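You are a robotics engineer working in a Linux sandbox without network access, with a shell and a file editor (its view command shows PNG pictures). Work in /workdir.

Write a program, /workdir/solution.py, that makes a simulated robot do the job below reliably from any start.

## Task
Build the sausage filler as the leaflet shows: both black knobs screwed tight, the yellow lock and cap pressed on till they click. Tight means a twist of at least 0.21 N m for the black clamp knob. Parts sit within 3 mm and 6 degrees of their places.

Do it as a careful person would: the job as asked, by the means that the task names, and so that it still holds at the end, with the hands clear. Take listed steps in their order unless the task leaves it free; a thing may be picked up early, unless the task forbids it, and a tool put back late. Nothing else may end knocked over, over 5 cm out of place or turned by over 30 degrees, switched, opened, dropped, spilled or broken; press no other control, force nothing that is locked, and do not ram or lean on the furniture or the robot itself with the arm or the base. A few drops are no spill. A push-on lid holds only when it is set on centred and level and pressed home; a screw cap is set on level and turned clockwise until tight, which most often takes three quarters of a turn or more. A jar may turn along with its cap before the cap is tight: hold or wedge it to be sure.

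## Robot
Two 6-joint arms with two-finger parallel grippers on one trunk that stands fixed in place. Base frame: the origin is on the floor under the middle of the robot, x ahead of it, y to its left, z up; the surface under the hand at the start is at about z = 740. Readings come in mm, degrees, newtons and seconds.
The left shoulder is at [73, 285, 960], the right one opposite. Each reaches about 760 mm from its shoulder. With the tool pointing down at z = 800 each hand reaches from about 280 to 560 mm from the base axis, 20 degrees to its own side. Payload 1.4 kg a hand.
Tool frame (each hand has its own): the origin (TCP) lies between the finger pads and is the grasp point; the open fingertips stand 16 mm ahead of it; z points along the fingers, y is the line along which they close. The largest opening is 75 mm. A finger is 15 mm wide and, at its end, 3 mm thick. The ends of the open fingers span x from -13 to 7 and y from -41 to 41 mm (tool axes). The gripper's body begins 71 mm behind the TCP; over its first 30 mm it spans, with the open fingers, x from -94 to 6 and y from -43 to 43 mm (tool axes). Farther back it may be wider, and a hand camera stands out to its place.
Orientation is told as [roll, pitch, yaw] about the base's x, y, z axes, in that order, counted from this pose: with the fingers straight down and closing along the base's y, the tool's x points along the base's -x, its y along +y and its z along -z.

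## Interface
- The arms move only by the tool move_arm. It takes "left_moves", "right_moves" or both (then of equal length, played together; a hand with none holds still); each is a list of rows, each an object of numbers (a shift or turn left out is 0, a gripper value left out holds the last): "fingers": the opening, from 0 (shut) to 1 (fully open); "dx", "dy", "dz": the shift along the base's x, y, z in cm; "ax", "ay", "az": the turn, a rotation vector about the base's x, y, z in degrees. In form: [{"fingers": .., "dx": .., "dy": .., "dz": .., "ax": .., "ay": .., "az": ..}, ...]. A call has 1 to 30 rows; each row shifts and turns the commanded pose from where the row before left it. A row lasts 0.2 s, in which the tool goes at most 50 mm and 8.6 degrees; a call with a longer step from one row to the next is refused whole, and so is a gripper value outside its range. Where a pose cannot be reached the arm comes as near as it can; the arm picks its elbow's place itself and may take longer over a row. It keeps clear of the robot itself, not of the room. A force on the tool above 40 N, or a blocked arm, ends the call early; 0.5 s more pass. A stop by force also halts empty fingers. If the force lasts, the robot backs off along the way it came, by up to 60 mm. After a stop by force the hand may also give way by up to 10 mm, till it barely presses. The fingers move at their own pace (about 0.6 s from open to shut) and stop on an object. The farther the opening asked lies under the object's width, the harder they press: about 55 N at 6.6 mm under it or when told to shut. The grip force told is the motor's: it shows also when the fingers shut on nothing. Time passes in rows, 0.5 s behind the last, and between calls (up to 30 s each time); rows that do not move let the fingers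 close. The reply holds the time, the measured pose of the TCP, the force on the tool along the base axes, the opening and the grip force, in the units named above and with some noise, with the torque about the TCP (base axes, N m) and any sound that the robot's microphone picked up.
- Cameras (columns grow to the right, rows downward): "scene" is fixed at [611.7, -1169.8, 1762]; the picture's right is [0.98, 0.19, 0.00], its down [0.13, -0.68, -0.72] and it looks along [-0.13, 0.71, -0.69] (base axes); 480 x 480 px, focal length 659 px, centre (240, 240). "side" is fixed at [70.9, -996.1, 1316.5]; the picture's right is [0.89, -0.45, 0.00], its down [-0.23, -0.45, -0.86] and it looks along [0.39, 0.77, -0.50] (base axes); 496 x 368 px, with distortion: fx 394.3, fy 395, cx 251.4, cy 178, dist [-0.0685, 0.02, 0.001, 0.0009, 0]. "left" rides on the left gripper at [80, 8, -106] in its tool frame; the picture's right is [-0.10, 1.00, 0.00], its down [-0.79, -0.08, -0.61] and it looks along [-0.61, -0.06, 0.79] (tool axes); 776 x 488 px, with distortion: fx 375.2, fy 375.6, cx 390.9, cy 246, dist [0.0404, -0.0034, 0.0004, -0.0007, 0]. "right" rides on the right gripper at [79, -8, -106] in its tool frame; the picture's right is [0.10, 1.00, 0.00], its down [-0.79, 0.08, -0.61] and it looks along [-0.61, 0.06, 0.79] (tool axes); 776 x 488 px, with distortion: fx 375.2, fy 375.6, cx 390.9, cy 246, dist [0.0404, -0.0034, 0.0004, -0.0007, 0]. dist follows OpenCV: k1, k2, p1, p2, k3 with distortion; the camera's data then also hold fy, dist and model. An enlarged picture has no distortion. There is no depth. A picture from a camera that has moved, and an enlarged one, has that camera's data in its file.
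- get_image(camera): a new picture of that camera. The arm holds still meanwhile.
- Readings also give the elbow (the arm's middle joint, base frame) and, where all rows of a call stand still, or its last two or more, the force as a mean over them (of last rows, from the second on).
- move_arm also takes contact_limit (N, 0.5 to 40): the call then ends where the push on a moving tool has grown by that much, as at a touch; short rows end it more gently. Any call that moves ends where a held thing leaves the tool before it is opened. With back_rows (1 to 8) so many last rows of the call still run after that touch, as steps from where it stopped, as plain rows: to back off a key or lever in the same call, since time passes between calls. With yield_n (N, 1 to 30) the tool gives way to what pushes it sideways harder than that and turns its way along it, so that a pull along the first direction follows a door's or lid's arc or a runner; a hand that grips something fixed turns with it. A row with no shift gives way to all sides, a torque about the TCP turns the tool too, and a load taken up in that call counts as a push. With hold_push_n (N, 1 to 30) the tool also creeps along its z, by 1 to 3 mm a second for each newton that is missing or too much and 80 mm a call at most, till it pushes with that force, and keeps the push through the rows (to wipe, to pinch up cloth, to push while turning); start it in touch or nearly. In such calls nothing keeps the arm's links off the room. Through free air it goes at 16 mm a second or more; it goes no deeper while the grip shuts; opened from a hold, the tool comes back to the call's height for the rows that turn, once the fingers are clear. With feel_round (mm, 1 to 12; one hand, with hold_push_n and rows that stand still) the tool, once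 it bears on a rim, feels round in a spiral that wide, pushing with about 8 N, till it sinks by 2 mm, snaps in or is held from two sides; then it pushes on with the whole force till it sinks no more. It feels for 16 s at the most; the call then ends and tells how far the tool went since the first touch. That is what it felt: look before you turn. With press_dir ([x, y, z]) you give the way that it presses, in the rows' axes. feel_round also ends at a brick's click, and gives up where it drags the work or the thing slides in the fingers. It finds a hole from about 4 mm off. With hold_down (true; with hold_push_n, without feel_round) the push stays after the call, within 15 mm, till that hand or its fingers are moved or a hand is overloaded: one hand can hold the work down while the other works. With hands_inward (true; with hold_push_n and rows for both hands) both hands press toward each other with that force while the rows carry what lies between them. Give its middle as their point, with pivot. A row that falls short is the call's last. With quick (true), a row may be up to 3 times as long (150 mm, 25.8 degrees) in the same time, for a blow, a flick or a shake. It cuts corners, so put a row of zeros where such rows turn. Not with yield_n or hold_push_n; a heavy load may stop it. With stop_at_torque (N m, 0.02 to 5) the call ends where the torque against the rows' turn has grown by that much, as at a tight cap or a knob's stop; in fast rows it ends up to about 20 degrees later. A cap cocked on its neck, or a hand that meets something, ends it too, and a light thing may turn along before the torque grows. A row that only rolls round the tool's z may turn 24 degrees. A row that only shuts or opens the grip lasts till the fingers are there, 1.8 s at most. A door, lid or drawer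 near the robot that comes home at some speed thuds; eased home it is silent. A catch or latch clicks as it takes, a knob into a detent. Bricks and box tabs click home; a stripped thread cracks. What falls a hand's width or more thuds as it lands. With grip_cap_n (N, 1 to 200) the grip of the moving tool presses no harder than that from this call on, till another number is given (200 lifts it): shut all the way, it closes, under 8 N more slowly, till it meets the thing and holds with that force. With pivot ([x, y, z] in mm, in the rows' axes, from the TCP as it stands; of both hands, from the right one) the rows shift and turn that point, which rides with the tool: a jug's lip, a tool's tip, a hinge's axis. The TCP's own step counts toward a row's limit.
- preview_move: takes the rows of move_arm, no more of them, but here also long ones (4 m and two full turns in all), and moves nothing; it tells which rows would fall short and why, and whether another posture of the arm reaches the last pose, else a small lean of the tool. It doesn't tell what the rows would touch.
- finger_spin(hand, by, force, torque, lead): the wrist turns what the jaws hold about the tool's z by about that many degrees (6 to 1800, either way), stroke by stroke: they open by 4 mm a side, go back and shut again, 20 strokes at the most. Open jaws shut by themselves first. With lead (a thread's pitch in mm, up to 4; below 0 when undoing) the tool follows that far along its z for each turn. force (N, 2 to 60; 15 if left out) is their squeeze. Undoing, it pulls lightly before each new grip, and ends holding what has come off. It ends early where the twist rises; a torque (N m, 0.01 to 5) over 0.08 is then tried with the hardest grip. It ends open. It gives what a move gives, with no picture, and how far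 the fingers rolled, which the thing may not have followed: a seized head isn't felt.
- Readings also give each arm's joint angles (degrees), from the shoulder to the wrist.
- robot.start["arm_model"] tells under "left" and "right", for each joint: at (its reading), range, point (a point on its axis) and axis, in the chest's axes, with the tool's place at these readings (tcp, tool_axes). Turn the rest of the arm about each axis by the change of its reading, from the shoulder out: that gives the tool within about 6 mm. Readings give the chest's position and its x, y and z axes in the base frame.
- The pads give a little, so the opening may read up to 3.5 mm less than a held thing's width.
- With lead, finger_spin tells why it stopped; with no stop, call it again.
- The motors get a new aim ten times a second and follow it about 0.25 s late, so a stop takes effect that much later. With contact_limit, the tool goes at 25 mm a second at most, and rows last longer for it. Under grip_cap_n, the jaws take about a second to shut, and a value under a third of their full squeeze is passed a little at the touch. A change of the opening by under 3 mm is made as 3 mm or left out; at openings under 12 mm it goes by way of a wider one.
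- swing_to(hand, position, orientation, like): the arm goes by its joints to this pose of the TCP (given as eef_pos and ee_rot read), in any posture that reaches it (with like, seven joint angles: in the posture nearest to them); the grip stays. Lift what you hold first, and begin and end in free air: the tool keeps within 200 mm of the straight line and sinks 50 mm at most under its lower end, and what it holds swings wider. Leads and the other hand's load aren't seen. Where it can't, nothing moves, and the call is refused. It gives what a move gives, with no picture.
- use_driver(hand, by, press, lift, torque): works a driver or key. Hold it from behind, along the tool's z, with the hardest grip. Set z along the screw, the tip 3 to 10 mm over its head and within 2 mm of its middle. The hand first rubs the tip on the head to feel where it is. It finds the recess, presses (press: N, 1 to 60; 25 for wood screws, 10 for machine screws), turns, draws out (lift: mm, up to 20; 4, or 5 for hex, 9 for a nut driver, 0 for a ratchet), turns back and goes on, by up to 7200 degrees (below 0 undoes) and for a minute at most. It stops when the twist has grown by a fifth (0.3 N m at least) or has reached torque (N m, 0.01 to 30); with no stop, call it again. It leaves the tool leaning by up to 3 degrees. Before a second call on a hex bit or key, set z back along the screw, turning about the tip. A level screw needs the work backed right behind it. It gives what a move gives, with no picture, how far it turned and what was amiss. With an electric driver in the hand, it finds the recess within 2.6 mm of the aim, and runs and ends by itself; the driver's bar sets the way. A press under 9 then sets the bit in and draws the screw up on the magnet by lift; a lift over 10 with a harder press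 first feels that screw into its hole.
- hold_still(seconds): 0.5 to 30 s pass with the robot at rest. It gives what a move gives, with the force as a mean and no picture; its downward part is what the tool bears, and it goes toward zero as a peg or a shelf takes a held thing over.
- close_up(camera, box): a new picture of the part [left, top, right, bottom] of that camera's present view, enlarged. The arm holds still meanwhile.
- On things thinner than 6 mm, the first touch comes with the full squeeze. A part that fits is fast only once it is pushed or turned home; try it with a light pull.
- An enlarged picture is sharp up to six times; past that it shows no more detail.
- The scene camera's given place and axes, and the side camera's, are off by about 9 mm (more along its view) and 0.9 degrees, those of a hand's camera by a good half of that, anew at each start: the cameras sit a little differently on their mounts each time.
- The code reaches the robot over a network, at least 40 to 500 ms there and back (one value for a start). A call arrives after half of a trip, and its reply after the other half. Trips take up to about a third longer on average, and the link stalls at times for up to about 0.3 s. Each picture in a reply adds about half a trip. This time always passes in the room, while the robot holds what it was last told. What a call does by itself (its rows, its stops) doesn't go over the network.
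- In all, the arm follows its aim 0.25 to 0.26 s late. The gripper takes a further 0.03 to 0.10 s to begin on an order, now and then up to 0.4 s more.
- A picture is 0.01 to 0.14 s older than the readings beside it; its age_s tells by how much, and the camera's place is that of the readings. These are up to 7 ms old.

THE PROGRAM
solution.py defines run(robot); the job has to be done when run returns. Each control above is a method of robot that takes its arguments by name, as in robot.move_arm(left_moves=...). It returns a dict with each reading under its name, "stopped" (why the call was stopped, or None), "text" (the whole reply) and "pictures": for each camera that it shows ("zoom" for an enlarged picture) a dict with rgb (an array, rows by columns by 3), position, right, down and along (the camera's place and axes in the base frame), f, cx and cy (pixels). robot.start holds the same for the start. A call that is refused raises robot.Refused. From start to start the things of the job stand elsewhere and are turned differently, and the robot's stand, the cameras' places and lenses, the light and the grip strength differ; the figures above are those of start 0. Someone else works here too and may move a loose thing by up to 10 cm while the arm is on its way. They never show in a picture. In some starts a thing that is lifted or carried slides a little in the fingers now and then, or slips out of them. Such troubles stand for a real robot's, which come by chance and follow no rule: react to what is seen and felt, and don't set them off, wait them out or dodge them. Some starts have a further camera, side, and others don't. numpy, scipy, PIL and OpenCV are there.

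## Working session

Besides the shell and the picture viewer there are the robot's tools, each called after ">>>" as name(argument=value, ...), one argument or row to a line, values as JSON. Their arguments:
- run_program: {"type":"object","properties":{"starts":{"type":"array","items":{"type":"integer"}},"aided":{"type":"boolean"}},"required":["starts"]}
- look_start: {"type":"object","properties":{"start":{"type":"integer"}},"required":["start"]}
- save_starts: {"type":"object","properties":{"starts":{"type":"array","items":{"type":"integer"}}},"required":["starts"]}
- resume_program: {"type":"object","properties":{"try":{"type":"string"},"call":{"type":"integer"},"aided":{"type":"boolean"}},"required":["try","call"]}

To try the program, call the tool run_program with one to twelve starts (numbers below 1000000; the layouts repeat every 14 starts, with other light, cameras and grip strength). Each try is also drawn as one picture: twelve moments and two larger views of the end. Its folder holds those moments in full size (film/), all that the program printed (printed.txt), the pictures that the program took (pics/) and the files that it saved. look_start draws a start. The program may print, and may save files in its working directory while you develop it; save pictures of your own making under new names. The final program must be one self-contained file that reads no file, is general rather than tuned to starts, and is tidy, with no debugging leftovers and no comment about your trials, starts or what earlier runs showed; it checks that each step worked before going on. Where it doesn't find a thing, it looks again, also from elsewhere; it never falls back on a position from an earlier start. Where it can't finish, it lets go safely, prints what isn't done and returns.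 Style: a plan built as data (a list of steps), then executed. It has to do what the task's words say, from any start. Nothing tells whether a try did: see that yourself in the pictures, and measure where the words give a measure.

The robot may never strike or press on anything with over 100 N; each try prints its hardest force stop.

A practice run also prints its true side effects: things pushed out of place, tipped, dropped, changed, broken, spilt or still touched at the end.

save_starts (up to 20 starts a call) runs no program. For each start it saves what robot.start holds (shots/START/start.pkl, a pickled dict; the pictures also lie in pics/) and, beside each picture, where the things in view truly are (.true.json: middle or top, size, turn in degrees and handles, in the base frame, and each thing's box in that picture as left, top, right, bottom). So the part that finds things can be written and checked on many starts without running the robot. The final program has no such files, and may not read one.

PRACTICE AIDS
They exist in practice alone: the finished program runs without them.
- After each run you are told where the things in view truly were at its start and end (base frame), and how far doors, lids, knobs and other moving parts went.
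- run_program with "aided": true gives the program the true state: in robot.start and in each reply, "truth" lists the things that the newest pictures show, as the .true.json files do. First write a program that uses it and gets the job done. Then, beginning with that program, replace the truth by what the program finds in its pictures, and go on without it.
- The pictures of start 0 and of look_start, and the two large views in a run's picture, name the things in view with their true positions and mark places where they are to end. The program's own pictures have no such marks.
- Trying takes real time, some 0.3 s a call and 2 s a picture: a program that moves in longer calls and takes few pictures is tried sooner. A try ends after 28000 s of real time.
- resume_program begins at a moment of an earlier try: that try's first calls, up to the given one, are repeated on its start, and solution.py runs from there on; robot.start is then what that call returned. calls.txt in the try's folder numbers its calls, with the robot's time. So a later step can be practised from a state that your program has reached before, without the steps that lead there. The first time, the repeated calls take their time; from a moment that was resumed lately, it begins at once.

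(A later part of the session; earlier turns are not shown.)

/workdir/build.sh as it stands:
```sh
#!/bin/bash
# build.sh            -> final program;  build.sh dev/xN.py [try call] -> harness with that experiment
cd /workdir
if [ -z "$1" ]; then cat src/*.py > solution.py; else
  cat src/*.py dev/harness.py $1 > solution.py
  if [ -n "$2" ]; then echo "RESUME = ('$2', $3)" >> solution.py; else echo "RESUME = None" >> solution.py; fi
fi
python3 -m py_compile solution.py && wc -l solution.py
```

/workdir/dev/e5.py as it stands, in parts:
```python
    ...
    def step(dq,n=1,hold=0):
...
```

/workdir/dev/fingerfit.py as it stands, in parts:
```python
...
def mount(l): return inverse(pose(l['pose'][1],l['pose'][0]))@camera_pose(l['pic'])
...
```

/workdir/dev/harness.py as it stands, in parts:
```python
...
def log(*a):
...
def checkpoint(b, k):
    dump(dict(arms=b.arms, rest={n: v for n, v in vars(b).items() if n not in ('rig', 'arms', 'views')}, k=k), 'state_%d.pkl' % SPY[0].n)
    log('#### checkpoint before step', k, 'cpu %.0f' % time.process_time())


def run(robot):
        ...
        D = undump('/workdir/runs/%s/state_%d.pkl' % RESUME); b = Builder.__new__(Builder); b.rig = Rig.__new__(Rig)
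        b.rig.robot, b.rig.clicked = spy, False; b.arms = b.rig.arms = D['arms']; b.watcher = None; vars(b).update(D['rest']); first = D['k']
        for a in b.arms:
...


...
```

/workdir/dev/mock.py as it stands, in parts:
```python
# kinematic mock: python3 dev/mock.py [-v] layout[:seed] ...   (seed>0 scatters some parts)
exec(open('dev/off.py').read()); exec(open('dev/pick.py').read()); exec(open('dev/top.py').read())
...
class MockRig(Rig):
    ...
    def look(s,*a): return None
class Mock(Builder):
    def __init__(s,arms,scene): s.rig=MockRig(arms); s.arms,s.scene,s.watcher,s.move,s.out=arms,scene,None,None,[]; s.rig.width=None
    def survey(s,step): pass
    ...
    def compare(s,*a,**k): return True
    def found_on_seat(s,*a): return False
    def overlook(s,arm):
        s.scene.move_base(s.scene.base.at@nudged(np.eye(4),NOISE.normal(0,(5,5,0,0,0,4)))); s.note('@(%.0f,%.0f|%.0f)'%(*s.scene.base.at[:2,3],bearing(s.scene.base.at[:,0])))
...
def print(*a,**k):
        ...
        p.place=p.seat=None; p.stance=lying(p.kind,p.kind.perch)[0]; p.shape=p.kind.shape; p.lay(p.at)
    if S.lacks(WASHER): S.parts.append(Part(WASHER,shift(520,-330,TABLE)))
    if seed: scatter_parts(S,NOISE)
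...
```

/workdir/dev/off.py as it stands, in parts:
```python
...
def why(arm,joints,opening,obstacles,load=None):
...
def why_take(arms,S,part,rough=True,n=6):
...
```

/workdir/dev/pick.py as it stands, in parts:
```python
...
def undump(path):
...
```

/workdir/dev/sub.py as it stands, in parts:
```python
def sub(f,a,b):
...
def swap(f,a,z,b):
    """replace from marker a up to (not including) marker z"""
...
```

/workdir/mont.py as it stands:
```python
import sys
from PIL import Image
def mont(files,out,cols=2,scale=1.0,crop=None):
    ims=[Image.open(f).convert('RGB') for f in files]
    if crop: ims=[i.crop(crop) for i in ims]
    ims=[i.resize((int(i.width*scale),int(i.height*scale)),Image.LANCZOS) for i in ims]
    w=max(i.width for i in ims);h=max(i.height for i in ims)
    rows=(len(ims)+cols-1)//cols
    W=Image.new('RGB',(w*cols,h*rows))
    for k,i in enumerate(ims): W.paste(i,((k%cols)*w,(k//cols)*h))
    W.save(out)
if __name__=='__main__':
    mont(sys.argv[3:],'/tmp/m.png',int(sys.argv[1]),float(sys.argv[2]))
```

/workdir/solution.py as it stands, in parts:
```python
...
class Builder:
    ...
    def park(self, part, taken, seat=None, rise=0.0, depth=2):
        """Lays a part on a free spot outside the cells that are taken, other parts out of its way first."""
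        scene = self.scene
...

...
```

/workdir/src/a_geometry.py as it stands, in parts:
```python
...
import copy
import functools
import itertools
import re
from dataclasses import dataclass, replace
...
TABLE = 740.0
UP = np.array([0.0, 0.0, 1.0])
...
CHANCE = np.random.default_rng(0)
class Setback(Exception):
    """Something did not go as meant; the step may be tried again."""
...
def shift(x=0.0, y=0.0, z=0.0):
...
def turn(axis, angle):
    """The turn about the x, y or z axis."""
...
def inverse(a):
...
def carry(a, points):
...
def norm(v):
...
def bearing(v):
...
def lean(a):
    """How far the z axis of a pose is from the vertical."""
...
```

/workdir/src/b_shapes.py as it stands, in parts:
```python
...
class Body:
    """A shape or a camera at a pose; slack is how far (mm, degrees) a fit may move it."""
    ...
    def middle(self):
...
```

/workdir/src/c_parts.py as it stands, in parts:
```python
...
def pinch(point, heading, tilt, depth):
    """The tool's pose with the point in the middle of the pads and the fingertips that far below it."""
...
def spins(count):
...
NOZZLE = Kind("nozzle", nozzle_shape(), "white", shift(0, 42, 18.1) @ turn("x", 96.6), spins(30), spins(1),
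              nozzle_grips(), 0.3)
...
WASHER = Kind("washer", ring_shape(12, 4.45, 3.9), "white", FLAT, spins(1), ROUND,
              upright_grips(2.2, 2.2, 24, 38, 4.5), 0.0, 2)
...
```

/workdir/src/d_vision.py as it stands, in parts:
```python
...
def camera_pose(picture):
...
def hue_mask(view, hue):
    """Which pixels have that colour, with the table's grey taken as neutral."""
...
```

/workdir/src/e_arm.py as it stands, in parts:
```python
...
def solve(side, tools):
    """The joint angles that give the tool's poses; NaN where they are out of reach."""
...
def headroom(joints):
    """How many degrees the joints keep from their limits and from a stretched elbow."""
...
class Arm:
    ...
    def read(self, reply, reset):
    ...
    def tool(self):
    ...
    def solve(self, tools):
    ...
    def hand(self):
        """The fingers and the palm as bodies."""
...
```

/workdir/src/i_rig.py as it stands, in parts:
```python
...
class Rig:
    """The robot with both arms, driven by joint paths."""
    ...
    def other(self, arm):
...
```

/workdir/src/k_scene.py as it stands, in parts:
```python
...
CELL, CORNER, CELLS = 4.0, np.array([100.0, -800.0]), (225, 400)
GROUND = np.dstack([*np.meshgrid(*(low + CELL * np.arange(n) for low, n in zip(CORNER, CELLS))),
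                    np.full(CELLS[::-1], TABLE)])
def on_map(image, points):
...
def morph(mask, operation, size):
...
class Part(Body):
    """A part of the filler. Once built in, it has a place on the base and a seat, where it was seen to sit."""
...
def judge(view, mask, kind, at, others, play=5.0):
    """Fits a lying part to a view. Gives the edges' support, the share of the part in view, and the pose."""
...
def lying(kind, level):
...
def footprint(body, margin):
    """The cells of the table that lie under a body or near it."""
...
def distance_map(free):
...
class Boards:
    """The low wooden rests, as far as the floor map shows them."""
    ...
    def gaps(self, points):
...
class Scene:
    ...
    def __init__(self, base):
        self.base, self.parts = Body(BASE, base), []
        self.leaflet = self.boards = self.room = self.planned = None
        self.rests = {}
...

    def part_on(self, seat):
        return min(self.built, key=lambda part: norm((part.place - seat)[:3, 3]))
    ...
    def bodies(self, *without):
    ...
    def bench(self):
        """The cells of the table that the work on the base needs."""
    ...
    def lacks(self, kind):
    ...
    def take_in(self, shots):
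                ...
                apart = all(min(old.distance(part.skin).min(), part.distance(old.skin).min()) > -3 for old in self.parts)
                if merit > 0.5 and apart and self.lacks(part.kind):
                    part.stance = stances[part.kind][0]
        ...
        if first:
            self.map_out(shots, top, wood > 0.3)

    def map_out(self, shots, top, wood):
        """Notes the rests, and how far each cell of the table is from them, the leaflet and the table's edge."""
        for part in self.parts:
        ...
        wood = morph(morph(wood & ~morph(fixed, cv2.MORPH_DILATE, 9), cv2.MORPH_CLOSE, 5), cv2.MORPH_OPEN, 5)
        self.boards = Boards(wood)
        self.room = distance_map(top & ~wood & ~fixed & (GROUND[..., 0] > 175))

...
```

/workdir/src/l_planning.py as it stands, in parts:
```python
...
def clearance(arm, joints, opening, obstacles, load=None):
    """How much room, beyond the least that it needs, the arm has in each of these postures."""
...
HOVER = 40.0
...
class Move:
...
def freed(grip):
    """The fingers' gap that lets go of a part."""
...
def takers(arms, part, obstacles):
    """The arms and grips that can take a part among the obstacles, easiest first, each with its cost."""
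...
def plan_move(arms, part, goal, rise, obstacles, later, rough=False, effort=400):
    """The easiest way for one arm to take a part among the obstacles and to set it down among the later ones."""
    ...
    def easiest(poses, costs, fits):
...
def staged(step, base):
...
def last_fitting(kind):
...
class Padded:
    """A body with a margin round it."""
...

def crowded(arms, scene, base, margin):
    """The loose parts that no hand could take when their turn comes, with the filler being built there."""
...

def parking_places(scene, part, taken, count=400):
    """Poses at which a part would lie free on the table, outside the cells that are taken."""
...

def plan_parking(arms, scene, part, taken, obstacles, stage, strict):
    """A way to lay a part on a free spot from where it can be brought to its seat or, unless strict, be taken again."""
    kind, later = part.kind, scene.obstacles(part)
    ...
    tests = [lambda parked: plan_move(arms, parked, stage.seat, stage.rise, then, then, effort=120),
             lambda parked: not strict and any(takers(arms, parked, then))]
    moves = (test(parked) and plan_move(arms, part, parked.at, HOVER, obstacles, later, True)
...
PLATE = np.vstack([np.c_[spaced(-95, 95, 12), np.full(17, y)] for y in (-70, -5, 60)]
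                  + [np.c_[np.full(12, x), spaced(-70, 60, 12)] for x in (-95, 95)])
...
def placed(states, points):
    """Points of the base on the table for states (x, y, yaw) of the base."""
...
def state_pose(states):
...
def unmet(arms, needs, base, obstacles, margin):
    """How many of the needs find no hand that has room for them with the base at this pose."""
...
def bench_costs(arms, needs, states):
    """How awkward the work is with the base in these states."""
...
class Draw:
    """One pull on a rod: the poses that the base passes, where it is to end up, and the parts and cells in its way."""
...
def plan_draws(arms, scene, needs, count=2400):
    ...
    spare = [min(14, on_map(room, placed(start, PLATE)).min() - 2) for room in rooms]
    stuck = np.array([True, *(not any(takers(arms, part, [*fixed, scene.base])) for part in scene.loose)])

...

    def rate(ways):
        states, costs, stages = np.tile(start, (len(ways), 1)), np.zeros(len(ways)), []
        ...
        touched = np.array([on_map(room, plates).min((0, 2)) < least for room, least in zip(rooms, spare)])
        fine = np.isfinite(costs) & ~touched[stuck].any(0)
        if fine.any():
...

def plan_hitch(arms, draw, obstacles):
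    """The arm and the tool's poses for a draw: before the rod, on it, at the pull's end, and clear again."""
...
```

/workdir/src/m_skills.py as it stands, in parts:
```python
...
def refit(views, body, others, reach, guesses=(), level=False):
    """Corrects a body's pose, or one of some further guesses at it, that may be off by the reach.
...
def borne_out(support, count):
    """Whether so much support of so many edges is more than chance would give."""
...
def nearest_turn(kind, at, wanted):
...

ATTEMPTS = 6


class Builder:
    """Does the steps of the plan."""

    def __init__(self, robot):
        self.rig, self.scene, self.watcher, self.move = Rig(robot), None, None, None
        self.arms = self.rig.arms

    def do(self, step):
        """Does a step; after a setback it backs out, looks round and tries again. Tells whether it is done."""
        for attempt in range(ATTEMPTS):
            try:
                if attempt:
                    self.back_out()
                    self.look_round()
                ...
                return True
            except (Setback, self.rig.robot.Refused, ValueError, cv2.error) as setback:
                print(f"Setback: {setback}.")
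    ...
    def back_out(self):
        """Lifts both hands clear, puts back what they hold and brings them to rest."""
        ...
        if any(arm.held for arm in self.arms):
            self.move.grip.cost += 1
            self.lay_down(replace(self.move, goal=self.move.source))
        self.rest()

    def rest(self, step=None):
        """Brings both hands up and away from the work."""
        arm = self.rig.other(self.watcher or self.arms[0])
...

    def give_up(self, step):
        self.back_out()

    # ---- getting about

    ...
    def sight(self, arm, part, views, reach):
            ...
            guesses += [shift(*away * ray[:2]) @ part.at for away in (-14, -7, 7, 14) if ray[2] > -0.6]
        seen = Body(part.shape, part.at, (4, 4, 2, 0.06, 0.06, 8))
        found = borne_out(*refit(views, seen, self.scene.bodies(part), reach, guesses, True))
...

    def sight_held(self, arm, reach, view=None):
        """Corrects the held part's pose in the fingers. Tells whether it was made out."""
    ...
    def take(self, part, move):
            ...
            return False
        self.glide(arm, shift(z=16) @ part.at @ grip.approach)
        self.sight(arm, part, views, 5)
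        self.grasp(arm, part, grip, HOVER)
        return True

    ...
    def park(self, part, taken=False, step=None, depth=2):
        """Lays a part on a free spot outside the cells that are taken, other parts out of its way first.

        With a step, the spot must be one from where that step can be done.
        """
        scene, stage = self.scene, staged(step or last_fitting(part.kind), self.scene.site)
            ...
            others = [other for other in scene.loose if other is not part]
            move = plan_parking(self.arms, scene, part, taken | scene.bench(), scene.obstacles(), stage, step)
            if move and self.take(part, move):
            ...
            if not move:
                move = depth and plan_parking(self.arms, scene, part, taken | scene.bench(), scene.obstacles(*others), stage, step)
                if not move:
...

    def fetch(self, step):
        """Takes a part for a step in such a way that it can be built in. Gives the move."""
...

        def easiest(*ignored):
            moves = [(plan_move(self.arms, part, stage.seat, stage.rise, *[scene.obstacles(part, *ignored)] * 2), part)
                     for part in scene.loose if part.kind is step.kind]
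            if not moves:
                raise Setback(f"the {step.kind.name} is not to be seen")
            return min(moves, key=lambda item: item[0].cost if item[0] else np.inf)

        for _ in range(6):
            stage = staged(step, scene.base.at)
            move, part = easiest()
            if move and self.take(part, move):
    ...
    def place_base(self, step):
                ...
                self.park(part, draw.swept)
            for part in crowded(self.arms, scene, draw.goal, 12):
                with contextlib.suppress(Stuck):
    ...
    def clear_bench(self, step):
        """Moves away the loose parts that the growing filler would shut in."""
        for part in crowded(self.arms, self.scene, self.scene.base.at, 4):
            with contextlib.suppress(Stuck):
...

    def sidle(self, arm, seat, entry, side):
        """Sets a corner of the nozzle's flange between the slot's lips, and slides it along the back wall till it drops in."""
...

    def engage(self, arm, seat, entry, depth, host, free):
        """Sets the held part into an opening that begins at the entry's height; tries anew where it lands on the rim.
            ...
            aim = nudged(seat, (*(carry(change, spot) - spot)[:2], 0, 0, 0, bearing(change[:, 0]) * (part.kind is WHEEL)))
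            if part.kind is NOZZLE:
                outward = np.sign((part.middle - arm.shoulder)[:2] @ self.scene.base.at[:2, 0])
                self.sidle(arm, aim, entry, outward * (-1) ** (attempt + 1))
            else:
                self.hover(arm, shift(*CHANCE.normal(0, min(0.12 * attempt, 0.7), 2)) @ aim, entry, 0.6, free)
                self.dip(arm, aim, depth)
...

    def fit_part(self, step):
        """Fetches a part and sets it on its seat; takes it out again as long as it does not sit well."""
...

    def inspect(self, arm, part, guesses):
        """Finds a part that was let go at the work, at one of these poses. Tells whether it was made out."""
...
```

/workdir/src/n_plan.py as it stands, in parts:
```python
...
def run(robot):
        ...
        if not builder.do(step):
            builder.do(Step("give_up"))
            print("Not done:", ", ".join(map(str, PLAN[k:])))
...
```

View /tmp/m.png

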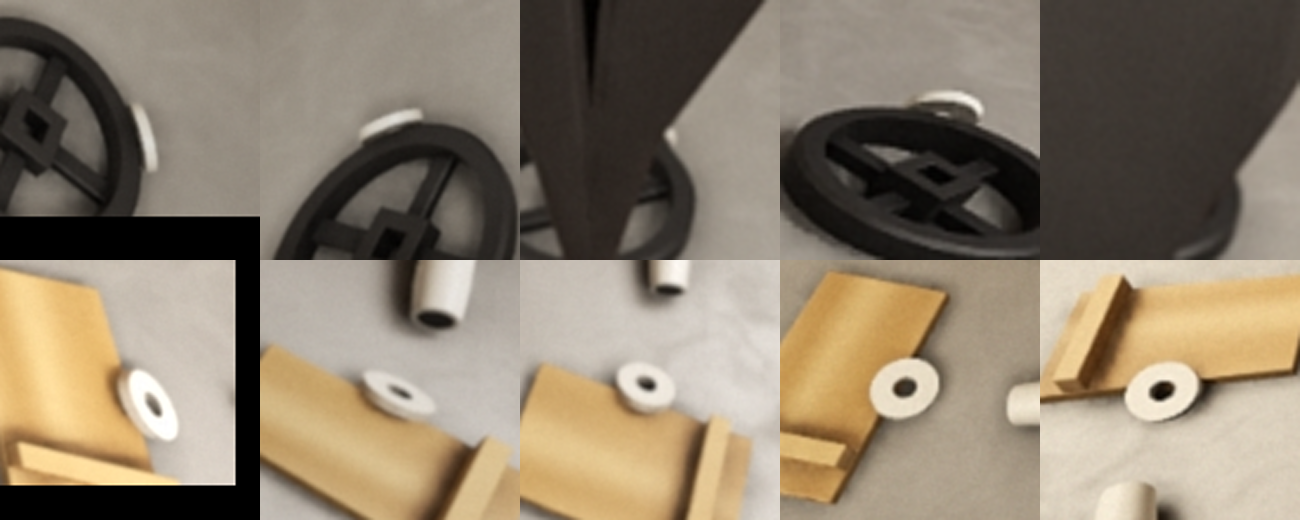

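```bash
cd /workdir && python3 - <<'E'
exec(open('dev/sub.py').read())
L='src/l_planning.py'; M='src/m_skills.py'; K='src/k_scene.py'
# A
sub(L,'''obstacles, stage, strict):
    """A way to lay a part on a free spot from where it can be brought to its seat or, unless strict, be taken again."""''','''obstacles, stage):
    """A way to lay a part on a free spot from where it can be brought to its seat, or at least be taken again."""''')
sub(L,'''lambda parked: not strict and any(takers(arms, parked, then))]''','''lambda parked: any(takers(arms, parked, then))]''')
sub(M,'''            move = plan_parking(self.arms, scene, part, taken | scene.bench(), scene.obstacles(), stage, step)''','''            move = plan_parking(self.arms, scene, part, taken | scene.bench(), scene.obstacles(), stage)''')
sub(M,'''scene.obstacles(*others), stage, step)''','''scene.obstacles(*others), stage)''')
sub(M,'''        """Lays a part on a free spot outside the cells that are taken, other parts out of its way first.

        With a step, the spot must be one from where that step can be done.
        """''','''        """Lays a part on a free spot outside the cells that are taken, other parts out of its way first."""''')
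# B
swap(L,'def crowded(','def parking_places(','''def crowded(arms, scene, parts, base, margin):
    """Those of the parts that no hand could take when their turn comes, with the filler being built there."""
    fixed, found = scene.obstacles(scene.base, *scene.parts), []
    for part in parts:
        filler = [Padded(body, margin) for body in staged(last_fitting(part.kind), base).filler]
        if not any(takers(arms, part, [*fixed, *filler])) and any(takers(arms, part, fixed)):
            found.append(part)
    return found


''')
sub(M,'crowded(self.arms, scene, draw.goal, 12)','crowded(self.arms, scene, scene.loose, draw.goal, 12)')
sub(M,'crowded(self.arms, self.scene, self.scene.base.at, 4)','crowded(self.arms, self.scene, self.scene.loose, self.scene.base.at, 4)')
swap(L,'''    stuck = np.array([True''','''    def rate(ways):''','''    stuck = crowded(arms, scene, scene.loose, scene.base.at, 0)
    hard = np.array([True, *(part in stuck for part in scene.loose)])

    def flaws(base, margin):
        return 20 * (unmet(arms, needs, base, fixed, margin) + len(crowded(arms, scene, stuck, base, margin)))

''')
swap(L,'''        fine = np.isfinite(costs) & ~touched[stuck]''','def plan_hitch(','''        fine = np.isfinite(costs) & ~touched[hard].any(0)
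        costs[fine] += bench_costs(arms, needs, states[fine]) + touched[:, fine].sum(0)
        order = np.flatnonzero(fine)[np.argsort(costs[fine])]
        firsts = np.unique(np.c_[ways[order, 0, 0], np.round(states[order] / (25, 25, 12))], axis=0, return_index=True)[1]
        return order[np.sort(firsts)], costs, passed, touched[1:]

    ways = np.dstack([CHANCE.choice((-1, 1), (count, 2)), CHANCE.normal((-50, 0), 80, (count, 2, 2))])
    ways[::2, 1, 1:] = 0
    for spread in (30, 15, 8):
        best = ways[rate(ways)[0][:100]]
        ways = np.vstack([best, *(best + CHANCE.normal(0, (0, spread, spread), best.shape) * (best != 0) for _ in range(12))])
    order, costs, passed, touched = rate(ways)
    idle = bench_costs(arms, needs, start[None])[0] + flaws(scene.base.at, 0)
    queue = [(costs[k], False, k) for k in order[:80]]
    while queue and queue[0][0] < idle:
        cost, checked, k = heapq.heappop(queue)
        goal = state_pose(passed[-1, k])
        if not checked:
            heapq.heappush(queue, (cost + flaws(goal, 10), True, k))
            continue
        swept = np.zeros(CELLS[::-1], np.uint8)
        for plate in (placed(start, PLATE), *placed(passed[:, k], PLATE)):
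            cv2.fillConvexPoly(swept, cv2.convexHull(np.rint((plate - CORNER) / CELL).astype(np.int32)), 1)
        yield Draw(ways[k, 0, 0], state_pose(np.vstack([start, passed[2:12:3, k]])), goal,
                   list(itertools.compress(scene.loose, touched[:, k])), morph(swept, cv2.MORPH_DILATE, 15))


''')
sub('src/a_geometry.py','import functools\n','import functools\nimport heapq\n')
# C
swap(M,'    def sidle(','    def engage(','''    def sidle(self, arm, seat, entry, attempt):
        """Sets a corner of the nozzle's flange between the slot's lips, and slides it along the back wall till it drops in.

        Tells whether the hand has the room for that, from one side or the other.
        """
        axes, obstacles = self.scene.base.at[:3, :3], self.scene.obstacles(arm.held)
        first = np.sign((arm.shoulder - arm.held.middle) @ axes[:, 0]) * (-1) ** attempt
        for side in (first, -first):
            tools = [self.tool_for(arm, shift(side * x, y) @ seat @ turn("z", side * roll), entry + z) for x, y, z, roll, _ in SIDLE]
            joints = arm.solve(np.array(tools))
            if headroom(joints).min() > 1 and clearance(arm, joints, arm.opening, obstacles).min() > -4:
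                self.glide(arm, tools[0], 4)
                self.settle(arm, tools[0], arm.grip[:3, 3], 1.0)
                for tool, (*_, push) in zip(tools[1:], SIDLE[1:]):
                    self.glide(arm, tool, 2, free=False, force=axes @ np.multiply(push, (side, 1, 1)))
                return True
        return False

''')
swap(M,'''            if part.kind is NOZZLE:
                outward''','''                self.hover(arm, shift(*CHANCE''','''            if part.kind is not NOZZLE or not self.sidle(arm, aim, entry, attempt):
''')
sub(M,'''ATTEMPTS = 6
''','''ATTEMPTS = 6
# The flange's way into its slot: x, y and height from the slot's mouth, its roll, and the force on it.
SIDLE = ((6, -2.8, 6, 8, None), (6, -2.8, -3, 8, (0, 0, -0.5)), (6, 1, -3, 8, (0, 2, -1)), (-5, 1, -5, 8, (-4, 1.5, -1)),
         (-3, 0.5, -11, 5, (-2.5, 0.5, -1.5)), (0, 0, -16, 0, (0, 0, -0.5)))
''')
# D, F
sub(K,'''                if merit > 0.5 and apart and self.lacks(part.kind):''','''                apart &= all(norm(old.middle - part.middle) > 18 for old in self.parts)
                if merit > 0.5 and apart and self.lacks(part.kind):''')
sub(K,'''            self.map_out(shots, top, wood > 0.3)
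''','''            self.map_out(shots, top, wood > 0.3)
        perched = [footprint(part, 26) for part in self.loose if on_map(self.wood, part.skin).mean() > 0.15]
        self.boards = Boards(self.wood & ~np.any(perched, 0))
''')
sub(K,'''        self.boards = Boards(wood)
        self.room''','''        self.wood = wood
        self.room''')
sub(K,'self.leaflet = self.boards = self.room','self.leaflet = self.wood = self.boards = self.room')
swap(M,'''        seen = Body(part.shape, part.at, (4, 4, 2, 0.06''','''    def sight_held(''','''        seen, others = Body(part.shape, part.at, (4, 4, 2, 0.06, 0.06, 8)), self.scene.bodies(part)
        support, count = refit(views, seen, others, reach, guesses, True)
        if part.kind is WASHER and on_map(self.scene.wood, seen.skin).any():
            tipped = Body(part.shape, seen.at, (3, 3, 1.5, 5, 5, 1))
            leaning_poses = [shift(*seen.at[:2, 3], TABLE + 4.2) @ spin @ turn("x", 21) for spin in spins(8)]
            better = refit(views, tipped, others, 5, leaning_poses, True)
            if better[0] > support + 0.05 and lean(tipped.at) > 8:
                (support, count), seen, part.stance = better, tipped, tipped.at
        found = borne_out(support, count)
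        if found:
            part.at = nearest_turn(part.kind, seen.at, part.at)
        return found

''')
# G
sub(M,'''        self.glide(arm, shift(z=16) @ part.at @ grip.approach)
        self.sight(arm, part, views, 5)
        self.grasp(arm, part, grip, HOVER)
        return True''','''        grip.cost += 1
        self.glide(arm, shift(z=16) @ part.at @ grip.approach)
        self.sight(arm, part, views, 5)
        self.grasp(arm, part, grip, HOVER)
        grip.cost -= 1
        return True''')
# E
swap(M,'''        def easiest(*ignored):''','''            move, part = easiest()''','''        def easiest(*ignored):
            moves = [(plan_move(self.arms, part, stage.seat, stage.rise, *[scene.obstacles(part, *ignored)] * 2), part)
                     for part in scene.loose if part.kind is step.kind]
            return min(moves, key=lambda item: item[0].cost if item[0] else np.inf)

        self.uncover(step.kind)
        for _ in range(6):
            stage = staged(step, scene.base.at)
''')
sub(M,'''    def fetch(self, step):''','''    def uncover(self, kind):
        """Looks again for a part that has not been seen, then behind the larger loose parts."""
        covers = sorted(self.scene.loose, key=lambda part: -part.shape.reach)[:2]
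        for cover in (None, *covers):
            if not self.scene.lying(kind):
                if cover in self.scene.loose:
                    self.park(cover, footprint(cover, 60))
                self.rest()
                self.look_round()
        if not self.scene.lying(kind):
            raise Setback(f"the {kind.name} is not to be seen")

    def fetch(self, step):''')
sub(M,'for part in scene.loose if part.kind is step.kind]','for part in scene.lying(step.kind)]')
sub(K,'''    def part_on(self''','''    def lying(self, kind):
        return [part for part in self.loose if part.kind is kind]

    def part_on(self''')
# I
swap(M,'    def fit_part(','    def inspect(','''    def left_at_work(self, step):
        """Looks whether a part that is missed, or was last seen there, lies at the step's seat. Gives it and a move for it."""
        scene, stage = self.scene, staged(step, self.scene.base.at)
        near = [part for part in scene.lying(step.kind) if part.middle[2] > TABLE + 25 and scene.base.gaps(part.skin).min() < 60]
        if not self.troubled or not near and not scene.lacks(step.kind):
            return None
        scene.parts = [part for part in scene.parts if part not in near]
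        part = Part(step.kind, stage.seat)
        move = plan_move(self.arms, part, stage.seat, stage.rise, *[scene.obstacles()] * 2)
        if not move:
            return None
        arm, part.at = move.arm, move.goal
        self.spread(arm, freed(move.grip))
        self.travel(arm, arm.solve(shift(z=30) @ move.goal @ move.grip.tool))
        self.watch(arm, step.seat[:3, 3] + step.entries[0] * UP, stage.rise)
        if self.inspect(arm, part, [*(other.at for other in near), move.goal, shift(z=-step.release) @ move.goal]):
            view = self.rig.look(arm)
            if judge(view, hue_mask(view, part.kind.hue), part.kind, part.at, [*arm.hand(), *scene.bodies()], 2.5)[0] > 0.4:
                scene.parts.append(part)
                return part, move
        return None

    def bring(self, step):
        """Fetches a part and holds it over its seat. Gives it and its move."""
        move = self.fetch(step)
        arm, self.rig.clicked = move.arm, False
        self.travel(arm, arm.solve(shift(z=step.entries[0] + 14 - step.release) @ move.goal @ inverse(arm.grip)))
        self.sight_held(arm, 8)
        self.watch(arm, step.seat[:3, 3] + step.entries[0] * UP, step.entries[0] + 14)
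        return arm.held, move

    def fit_part(self, step):
        """Sets a part on its seat; takes it out again as long as it does not sit well."""
        part, move = self.left_at_work(step) or self.bring(step)
        arm, top = move.arm, step.entries[0] + 14
        seat = nearest_turn(step.kind, step.seat, inverse(self.scene.base.at) @ move.goal)
        for _ in range(4):
            if arm.held and not self.insert(arm, step, seat):
                self.rise(arm, top - self.offset(part, seat)[2], 6)
                continue
            if arm.held:
                self.let_go(arm, move.grip, 30)
                if not self.inspect(arm, part, [part.at, self.scene.base.at @ seat]):
                    raise Setback(f"the {part.kind.name} is not to be seen on its seat")
            if self.sits_well(part, step, seat):
                part.place, part.seat = seat, inverse(self.scene.base.at) @ part.at
                return
            self.grasp(arm, part, replace(move.grip, skew=None), top - self.offset(part, seat)[2])
        raise Setback(f"the {part.kind.name} does not sit well")

''')
sub(M,'''        self.rig, self.scene, self.watcher, self.move = Rig(robot), None, None, None
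        self.arms = self.rig.arms''','''        self.rig, self.scene, self.watcher, self.move = Rig(robot), None, None, None
        self.arms, self.troubled = self.rig.arms, False''')
sub(M,'''        for attempt in range(ATTEMPTS):
            try:
                if attempt:''','''        for attempt in range(ATTEMPTS):
            try:
                self.troubled = attempt > 0
                if self.troubled:''')
# H
swap(M,'    def give_up(','    # ---- getting about','''    def give_up(self):
        """Puts down what the hands hold and brings them clear, as far as that can be done."""
        for _ in range(3):
            with contextlib.suppress(*self.troubles):
                return self.back_out()

''')
sub(M,'except (Setback, self.rig.robot.Refused, ValueError, cv2.error) as setback:','except self.troubles as setback:')
sub(M,'''self.rig.arms, False''','''self.rig.arms, False
        self.troubles = Setback, robot.Refused, ValueError, cv2.error''')
sub('src/n_plan.py','builder.do(Step("give_up"))','builder.give_up()')
F='dev/mock.py'
sub(F,"None,None,[]; s.rig.width=None","None,None,[]; s.rig.width=None; s.troubles=(Setback,)")
sub(F,"    def found_on_seat(s,*a): return False\n","    def left_at_work(s,*a): return None\n")
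sub(F,"    if S.lacks(WASHER): S.parts.append(Part(WASHER,shift(520,-330,TABLE)))","""    if st==5: S.lying(WASHER)[1].at[:2,3]=(640,-335)
    S.wood=S.boards.away<0; S.boards=Boards(S.wood&~np.any([footprint(p,26) for p in S.loose if on_map(S.wood,p.skin).mean()>.15],0))""")
sub('dev/harness.py',"b.watcher = None; vars(b)","b.watcher = None; b.troubles = Setback, robot.Refused, ValueError, cv2.error; vars(b)")
sub('dev/harness.py',"if n not in ('rig', 'arms', 'views')","if n not in ('rig', 'arms', 'views', 'troubles')")
E
export OMP_NUM_THREADS=1 OPENBLAS_NUM_THREADS=1; cat > dev/mk.sh <<'E'
#!/bin/bash
# mk.sh [-q] args...: mock on two cores
cd /workdir; export OMP_NUM_THREADS=1 OPENBLAS_NUM_THREADS=1; F=""; if [ "$1" = -q ]; then F=-q; shift; fi
printf '%s\n' "$@" | xargs -P 2 -I{} python3 dev/mock.py $F {} 2>&1 | sort -n -s
E
chmod +x dev/mk.sh; dev/mk.sh 0 1 2 3 4 5 6 7 8 9 10 11 12 13 | cut -c1-600
```

```text
0 OK cpu 41 sim 879: park lock(r 1.5), park cap(r 1.0), pull r 159, @(384,-64|-28), nozzle r33>26 c3.6, lock r26>64 c3.9, ring l18>18 c2.5, NOWATCH, barrel l34>34 c3.4, piston l34>34 c3.5, bridge r18>18 c4.2, washer r18>18 c1.7, washer r18>18 c1.4, knob r18>18 c1.7, turn r195, knob r26>26 c2.8, turn l205, wheel r18>18 c2.1, cap r18>18 c1.5
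1 FAIL fit part (black knob) cpu 40 sim 531: park lock(l 2.4), pull l 158, @(497,24|155), pull r 129, @(414,97|-179), nozzle l17>10 c2.6, lock l42>48 c5.0, ring l0>0 c2.1, NOWATCH, barrel l47>47 c4.9, piston l34>34 c3.5, bridge r47>47 c10.3, washer r26>26 c2.1, washer r41>41 c4.3, !! THERE IS NO FREE WAY FOR THE LEFT HAND.
2 OK cpu 29 sim 893: park knob(r 7.1), nozzle r15>18 c3.2, park lock(l 1.9), lock r36>54 c4.6, ring l34>34 c3.9, barrel r47>47 c4.4, piston r54>54 c5.6, bridge r10>10 c2.2, washer r18>18 c1.5, washer r12>12 c6.7, knob r18>18 c1.5, turn r205, knob r18>18 c1.9, turn r205, wheel r18>18 c1.5, cap r18>18 c1.6
3 OK cpu 29 sim 871: pull r 90, @(436,-217|-129), nozzle l33>26 c4.4, park lock(l 3.9), lock l26>64 c4.7, ring r41>41 c5.2, barrel r26>26 c2.6, piston r26>26 c2.9, bridge r18>18 c3.0, washer r18>18 c1.2, washer r18>18 c3.1, knob r10>10 c1.8, turn r205, knob r26>26 c3.1, turn r175, wheel r18>18 c2.5, cap r18>18 c1.5
4 FAIL fit part (red bridge) cpu 32 sim 777: park knob(l 1.4), park lock(r 2.7), park nozzle(l 2.0), park washer(l 1.4), park washer(r 1.2), pull l 261, @(436,93|-23), pull r 21, @(426,86|-15), nozzle l3>10 c2.7, NOWATCH, lock r26>64 c4.4, ring l0>0 c2.0, NOWATCH, barrel l26>26 c2.5, piston l47>47 c5.3, park bridge(r 7.1), park bridge(r 1.3), park bridge(r 1.4), park bridge(r 1.5), park bridge(r 1.4), !! THE RED BRIDGE CANNOT BE TAKEN., park bridge(r 1.5), park bridge(r 1.7), park bridge(r 1.5), park bridge(r 1.6), park bridge(r 1.7), !! THE RED BRIDGE CANNOT BE TAKEN.
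5 FAIL fit part (yellow cap) cpu 24 sim 924: park barrel(l 1.6), pull l 191, @(425,284|176), nozzle l7>0 c2.3, park barrel(l 3.1), lock l42>48 c4.9, ring l12>12 c3.8, barrel l26>26 c2.4, piston l18>18 c1.8, bridge l41>41 c3.8, washer l26>26 c2.5, park washer(r 3.1), washer l18>18 c1.8, knob l10>10 c1.4, turn l205, knob l18>18 c2.0, turn l195, park wheel(r 3.0), wheel l18>18 c1.6, !! THE YELLOW CAP CANNOT BE MOVED.
6 OK cpu 44 sim 953: park knob(r 1.3), park nozzle(r 1.4), park washer(r 1.2), pull r 255, @(394,-66|41), pull l 23, @(391,-83|49), nozzle r7>0 c2.0, park lock(l 2.1), lock l26>64 c3.7, ring l10>10 c2.2, barrel l18>18 c2.6, NOWATCH, piston l34>34 c2.8, bridge r18>18 c2.6, washer r18>18 c1.8, washer r18>18 c1.3, knob r18>18 c1.9, turn r165, knob r18>18 c1.3, turn r205, wheel r18>18 c1.6, cap r18>18 c1.8
7 OK cpu 28 sim 845: pull l 60, @(427,-189|-159), nozzle l33>26 c4.9, park lock(l 1.8), lock l26>64 c4.1, ring l34>34 c4.5, barrel r47>47 c5.3, piston l70>70 c11.7, bridge r10>10 c2.5, washer r10>10 c1.3, washer r34>34 c3.8, knob r26>26 c2.6, turn r205, knob r47>47 c5.5, turn r195, wheel r18>18 c1.9, cap r18>18 c1.5
8 OK cpu 42 sim 914: park nozzle(r 1.4), park washer(l 1.4), park lock(l 2.0), pull r 222, @(377,-73|55), nozzle r3>10 c2.1, lock l26>64 c3.8, ring l10>10 c2.0, barrel l54>54 c6.2, piston l34>34 c2.8, bridge r18>18 c2.7, washer r18>18 c1.9, washer r18>18 c1.3, knob r18>18 c1.9, turn r165, knob r18>18 c2.3, turn r205, wheel r18>18 c1.7, cap r26>26 c2.4
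9 OK cpu 38 sim 1054: park knob(r 1.2), park lock(r 1.8), park barrel(r 3.8), park nozzle(r 3.4), park washer(r 1.6), park cap(r 1.2), pull r 229, @(587,-148|-25), pull l 180, @(413,-154|-1), nozzle r17>10 c3.4, park barrel(r 1.8), lock r26>64 c7.5, ring l26>26 c3.9, barrel r18>18 c1.5, piston l47>47 c5.5, bridge r34>34 c5.2, washer r18>18 c1.8, washer r18>18 c1.6, knob r18>18 c1.7, turn r190, knob r18>18 c1.7, turn r205, wheel r18>18 c1.8, cap r18>18 c1.5
10 OK cpu 41 sim 967: park knob(r 1.2), park cap(l 1.5), pull l 188, @(373,12|139), park barrel(l 1.7), park lock(l 4.0), nozzle l43>37 c9.7, lock l47>43 c7.1, ring l12>12 c2.7, NOWATCH, barrel l18>18 c1.5, NOWATCH, piston l70>70 c12.3, NOWATCH, park bridge(r 8.3), bridge l41>41 c4.2, washer r18>18 c1.6, washer r18>18 c2.2, knob r18>18 c1.6, turn l205, knob r34>34 c2.0, turn r175, wheel r26>26 c4.4, cap l18>18 c1.9
11 OK cpu 30 sim 953: park knob(r 2.6), pull r 39, @(448,-249|-97), nozzle r17>10 c3.2, park lock(l 6.0), lock l26>64 c7.5, ring r26>26 c2.8, barrel r41>41 c4.0, piston r26>26 c2.0, bridge r12>12 c4.5, washer r18>18 c2.0, washer r10>10 c3.3, knob r18>18 c1.4, turn r205, park knob(r 5.1), knob r18>18 c1.6, turn r205, wheel r18>18 c2.5, cap r18>18 c1.5
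12 FAIL fit part (nozzle) cpu 8 sim 61: park barrel(r 1.4), pull r 149, @(421,-162|-129), !! THE NOZZLE CANNOT BE MOVED.
13 OK cpu 37 sim 919: park knob(r 1.2), park washer(r 1.2), pull l 190, @(424,-86|148), nozzle l7>0 c3.9, NOWATCH, park lock(l 3.6), lock l47>43 c6.3, ring l18>18 c3.6, barrel l26>26 c3.4, piston l41>41 c4.7, bridge r26>26 c5.8, washer r18>18 c1.3, washer r18>18 c1.9, knob r18>18 c1.3, turn r205, knob r18>18 c1.8, turn r175, wheel r18>18 c2.2, cap r18>18 c1.6
```

```bash
cd /workdir && export OMP_NUM_THREADS=1 OPENBLAS_NUM_THREADS=1; python3 dev/diag.py 1 4 5 12; cat > /tmp/a.py <<'E'
exec(open('dev/off.py').read()); exec(open('dev/pick.py').read())
arms,S,k=undump('/tmp/fail_1_0.pkl'); 
for a in arms: print(a.name,a.joints.round(),a.tool[:3,3].round(),a.opening,why(a,a.joints,a.opening,S.obstacles()))
arms,S=undump('dev/scene12.pkl'); S.planned=None
print([p.kind.name for p in crowded(arms,S,S.loose,S.base.at,0)], why_take(arms,S,S.lying(NOZZLE)[0]))
E
python3 /tmp/a.py
```

```text
1 black knob [409. -42. 750.] yaw -45 r [488, 434]
  take [(('right', 'ok', ''), 73), (('left', 'ok', ''), 59), (('right', 'barrel'), 48), (('left', 'barrel'), 36), (('right', 'red bridge'), 30), (('right', 'ok', 'rough'), 23), (('left', 'red bridge'), 13)]
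  seat [(('left', 'ok', 0), 16), (('left', 'ok', 10), 16), (('left', 'ok', 18), 14), (('left', 'ok', 26), 12), (('left', 'ok', 34), 12), (('left', 'ok', 41), 12), (('left', 'ok', 47), 11)]
1 black knob [ 516. -132.  750.] yaw -0 r [628, 486]
  take [(('right', 'ok', ''), 112), (('right', 'ok', 'rough'), 30), (('left', 'ok', ''), 5), (('left', 'black knob'), 4), (('right', 'black knob'), 4), (('left', 'piston'), 2)]
  seat [(('left', 'ok', 0), 16), (('left', 'ok', 10), 16), (('left', 'ok', 18), 14), (('left', 'ok', 26), 12), (('left', 'ok', 34), 12), (('left', 'ok', 41), 12), (('left', 'ok', 47), 11)]
4 red bridge [ 464. -516.  745.] yaw -30 r [911, 458]
  take [(('right', 'ok', ''), 53), (('right', 'table'), 7), (('right', 'hand wheel'), 3)]
  seat [(('left', 'ok', 18), 9), (('left', 'ok', 26), 9), (('left', 'ok', 34), 9), (('left', 'ok', 41), 9), (('left', 'ok', 47), 9), (('left', 'ok', 10), 1)]
5 yellow cap [711.  69. 748.] yaw 0 r [690, 748]
  take []
  seat [(('left', 'ok', 18), 11), (('left', 'ok', 26), 11), (('left', 'ok', 34), 11), (('left', 'ok', 41), 11), (('left', 'ok', 47), 11), (('left', 'ok', 10), 9), (('left', 'ok', 24), 4)]
12 nozzle [ 712. -100.  753.] yaw 99 r [765, 682]
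  take [(('right', 'BASE'), 1)]
  seat [(('right', 'BASE'), 142), (('left', 'BASE'), 47), (('right', 'ok', 18), 12), (('left', 'ok', 49), 10), (('right', 'ok', 49), 10), (('right', 'STAND'), 9), (('right', 'ok', 23), 8)]
left [-40.  -5.  97.  82.  91. -25.] [ 210.  463. 1034.] 46 STAND 41.0 at link0
right [-40.  -5.  97.  82.  91. -25.] [ 227. -458. 1031.] 44 STAND 41.0 at link0
[] [(('right', 'BASE'), 1)]
```

View /tmp/m.png

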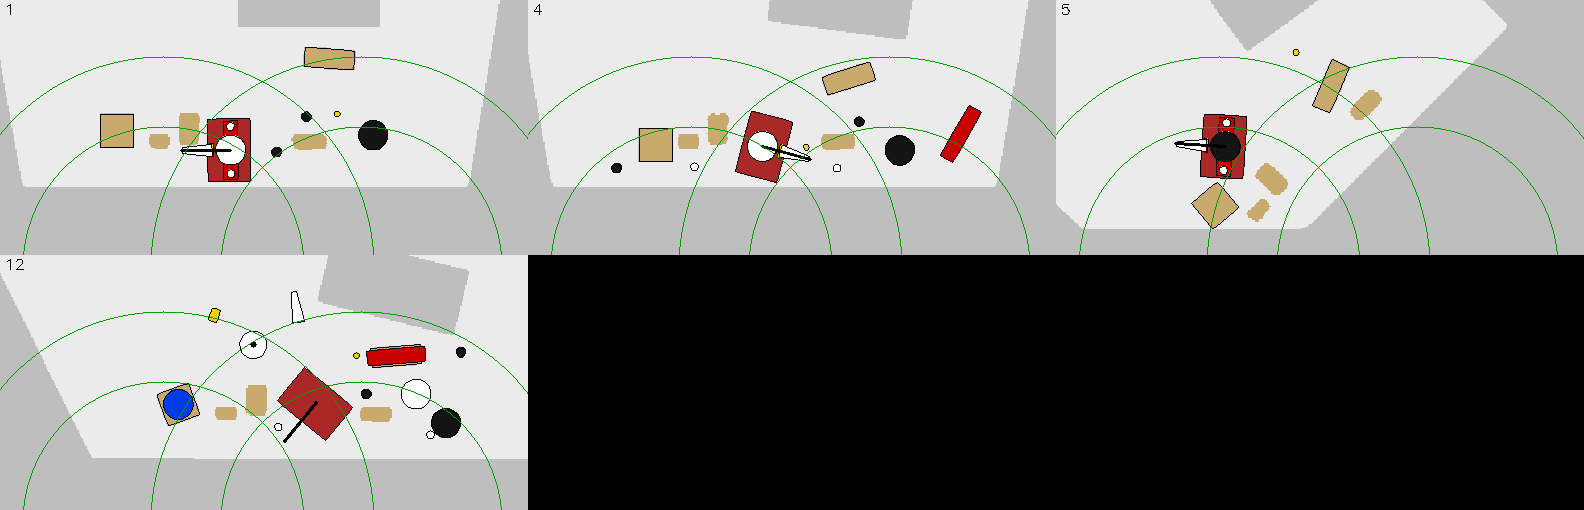

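```bash
cd /workdir && cat > dev/x8.py <<'E'
def experiment(b, first):
    S = b.scene; S.planned = None
    for arm in b.arms[::-1]:
        r = np.linalg.norm(GROUND[..., :2] - arm.shoulder[:2], axis=2)
        taken = np.any([footprint(x, 10) for x in S.bodies()], 0); room = np.minimum(S.room, distance_map(~taken))
        back = GROUND[..., :2] - 130 * (GROUND[..., :2] - arm.shoulder[:2]) / r[..., None]
        score = np.where(np.abs(r - 620) < 30, np.minimum(room, on_map(room, back)), -1); spot = GROUND[np.unravel_index(score.argmax(), score.shape)]
        log('spot', spot, score.max()); head = bearing(spot - arm.shoulder)
        for tilt in (52, 57, 63):
            at = lambda z: pinch(spot + z * UP, head, tilt, 0)
            if tilt == 52: b.travel(arm, arm.solve(at(60)))
            else: b.glide(arm, at(50))
            b.glide(arm, at(30), 6); b.glide(arm, at(-12), 3, free=False)
            tip = carry(arm.tool, (6.2, 0, 16))[2] - TABLE; cam = (arm.tool @ arm.mount)[2, 3] - TABLE
            log('TOUCH', arm.name, tilt, 'tilt %.1f tip %.1f cam %.1f' % (180 - lean(arm.tool), tip, cam), arm.force, arm.mount[:3, 3])
            if tilt == 57:
                p = S and b.rig.robot.get_image(camera='scene')['pictures']['scene']
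                c = carry(inverse(camera_pose(p)), arm.tool[:3, 3] - 60 * arm.tool[:3, 2]); u = c[:2] / c[2] * p['f'] + (p['cx'], p['cy'])
                b.rig.robot.close_up(camera='scene', box=[float(x) for x in np.clip([u[0] - 55, u[1] - 55, u[0] + 55, u[1] + 55], 0, 479)])
            b.rise(arm, 30)
        b.rise(arm, 40)
E
./build.sh dev/x8.py 031_start13 55
```

```text
2968 solution.py
```

>>> resume_program(
  try="031_start13",
  call=55,
  aided=true,
)

```text
start 13: the program ran to its end; ended at 207 s after 33 calls; force stops 0; side effects: none; picture: runs/039_start13/film.png
truly, at the start (base frame, mm): sausage filler base middle [562.0, -69.0, 841.0], turned 94.0 degrees; filling nozzle middle [362.0, 196.0, 753.0], turned 5.0 degrees; blue sealing ring middle [455.0, 337.0, 756.0], turned -93.0 degrees; filler barrel middle [597.0, 124.0, 795.0], turned -174.0 degrees; piston middle [661.0, 364.0, 829.0], turned -123.0 degrees; red bridge middle [612.0, -291.0, 761.0], turned -95.0 degrees; nylon washer middle [443.0, -116.0, 742.0], turned 148.0 degrees; nylon washer middle [345.0, -299.0, 742.0], turned 159.0 degrees; hand wheel middle [529.0, -462.0, 747.0], turned 54.0 degrees; yellow nozzle lock middle [554.0, 408.0, 746.0], turned 162.0 degrees; black clamp knob middle [451.0, -333.0, 748.0], turned -92.0 degrees; black clamp knob middle [382.0, -74.0, 748.0], turned -112.0 degrees; yellow spindle cap middle [370.0, -413.0, 748.0], turned -57.0 degrees; washer rest middle [440.0, -240.0, 747.0], turned -90.0 degrees; lock rest middle [440.0, 210.0, 746.0], turned -90.0 degrees; nozzle rest middle [480.0, 120.0, 748.0], turned -90.0 degrees
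truly, at the end (base frame, mm): sausage filler base middle [562.0, -69.0, 841.0], turned 94.0 degrees; filling nozzle middle [362.0, 196.0, 753.0], turned 5.0 degrees; blue sealing ring middle [455.0, 337.0, 756.0], turned -93.0 degrees; filler barrel middle [597.0, 124.0, 795.0], turned -174.0 degrees; piston middle [661.0, 364.0, 829.0], turned -123.0 degrees; red bridge middle [612.0, -291.0, 761.0], turned -95.0 degrees; nylon washer middle [443.0, -116.0, 742.0], turned 148.0 degrees; nylon washer middle [345.0, -299.0, 742.0], turned 159.0 degrees; hand wheel middle [529.0, -462.0, 747.0], turned 54.0 degrees; yellow nozzle lock middle [554.0, 408.0, 746.0], turned 162.0 degrees; black clamp knob middle [451.0, -333.0, 748.0], turned -92.0 degrees; black clamp knob middle [382.0, -74.0, 748.0], turned -112.0 degrees; yellow spindle cap middle [370.0, -413.0, 748.0], turned -57.0 degrees; seal board middle [455.0, 337.0, 747.0], turned -93.0 degrees; washer rest middle [440.0, -240.0, 747.0], turned -90.0 degrees; lock rest middle [440.0, 210.0, 746.0], turned -90.0 degrees
calls 88 clock 207 cpu 1
```

```bash
cd /workdir && grep -E "TOUCH|spot" runs/039_start13/log.txt; python3 mont.py 2 1.2 $(ls runs/039_start13/pics/*zoom.png | tail -2)
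```

```text
  55  114.9 spot [ 536. -656.  740.] 93.15039
  59  128.1 TOUCH right 52 tilt 51.9 tip 0.5 cam 15.2 [-11.1   7.5  10.7] [  80.1   -7.7 -102.1]
  63  139.8 TOUCH right 57 tilt 55.8 tip -0.1 cam 5.2 [-11.   10.3  16.3] [  80.1   -7.7 -102.1]
  69  152.9 TOUCH right 63 tilt 61.2 tip 13.5 cam 5.7 [-15.9  10.1  30. ] [  80.1   -7.7 -102.1]
  71  158.3 spot [620. 612. 740.] 116.30078
  76  176.2 TOUCH left 52 tilt 52.9 tip 3.0 cam 10.1 [-11.6  -4.9   9. ] [  86.5   10.1 -102.3]
  80  188.4 TOUCH left 57 tilt 57.1 tip 6.3 cam 3.0 [-12.   -6.6  12.9] [  86.5   10.1 -102.3]
  86  201.9 TOUCH left 63 tilt 62.6 tip 21.0 cam 4.0 [-15.1  -9.8  23.3] [  86.5   10.1 -102.3]
```

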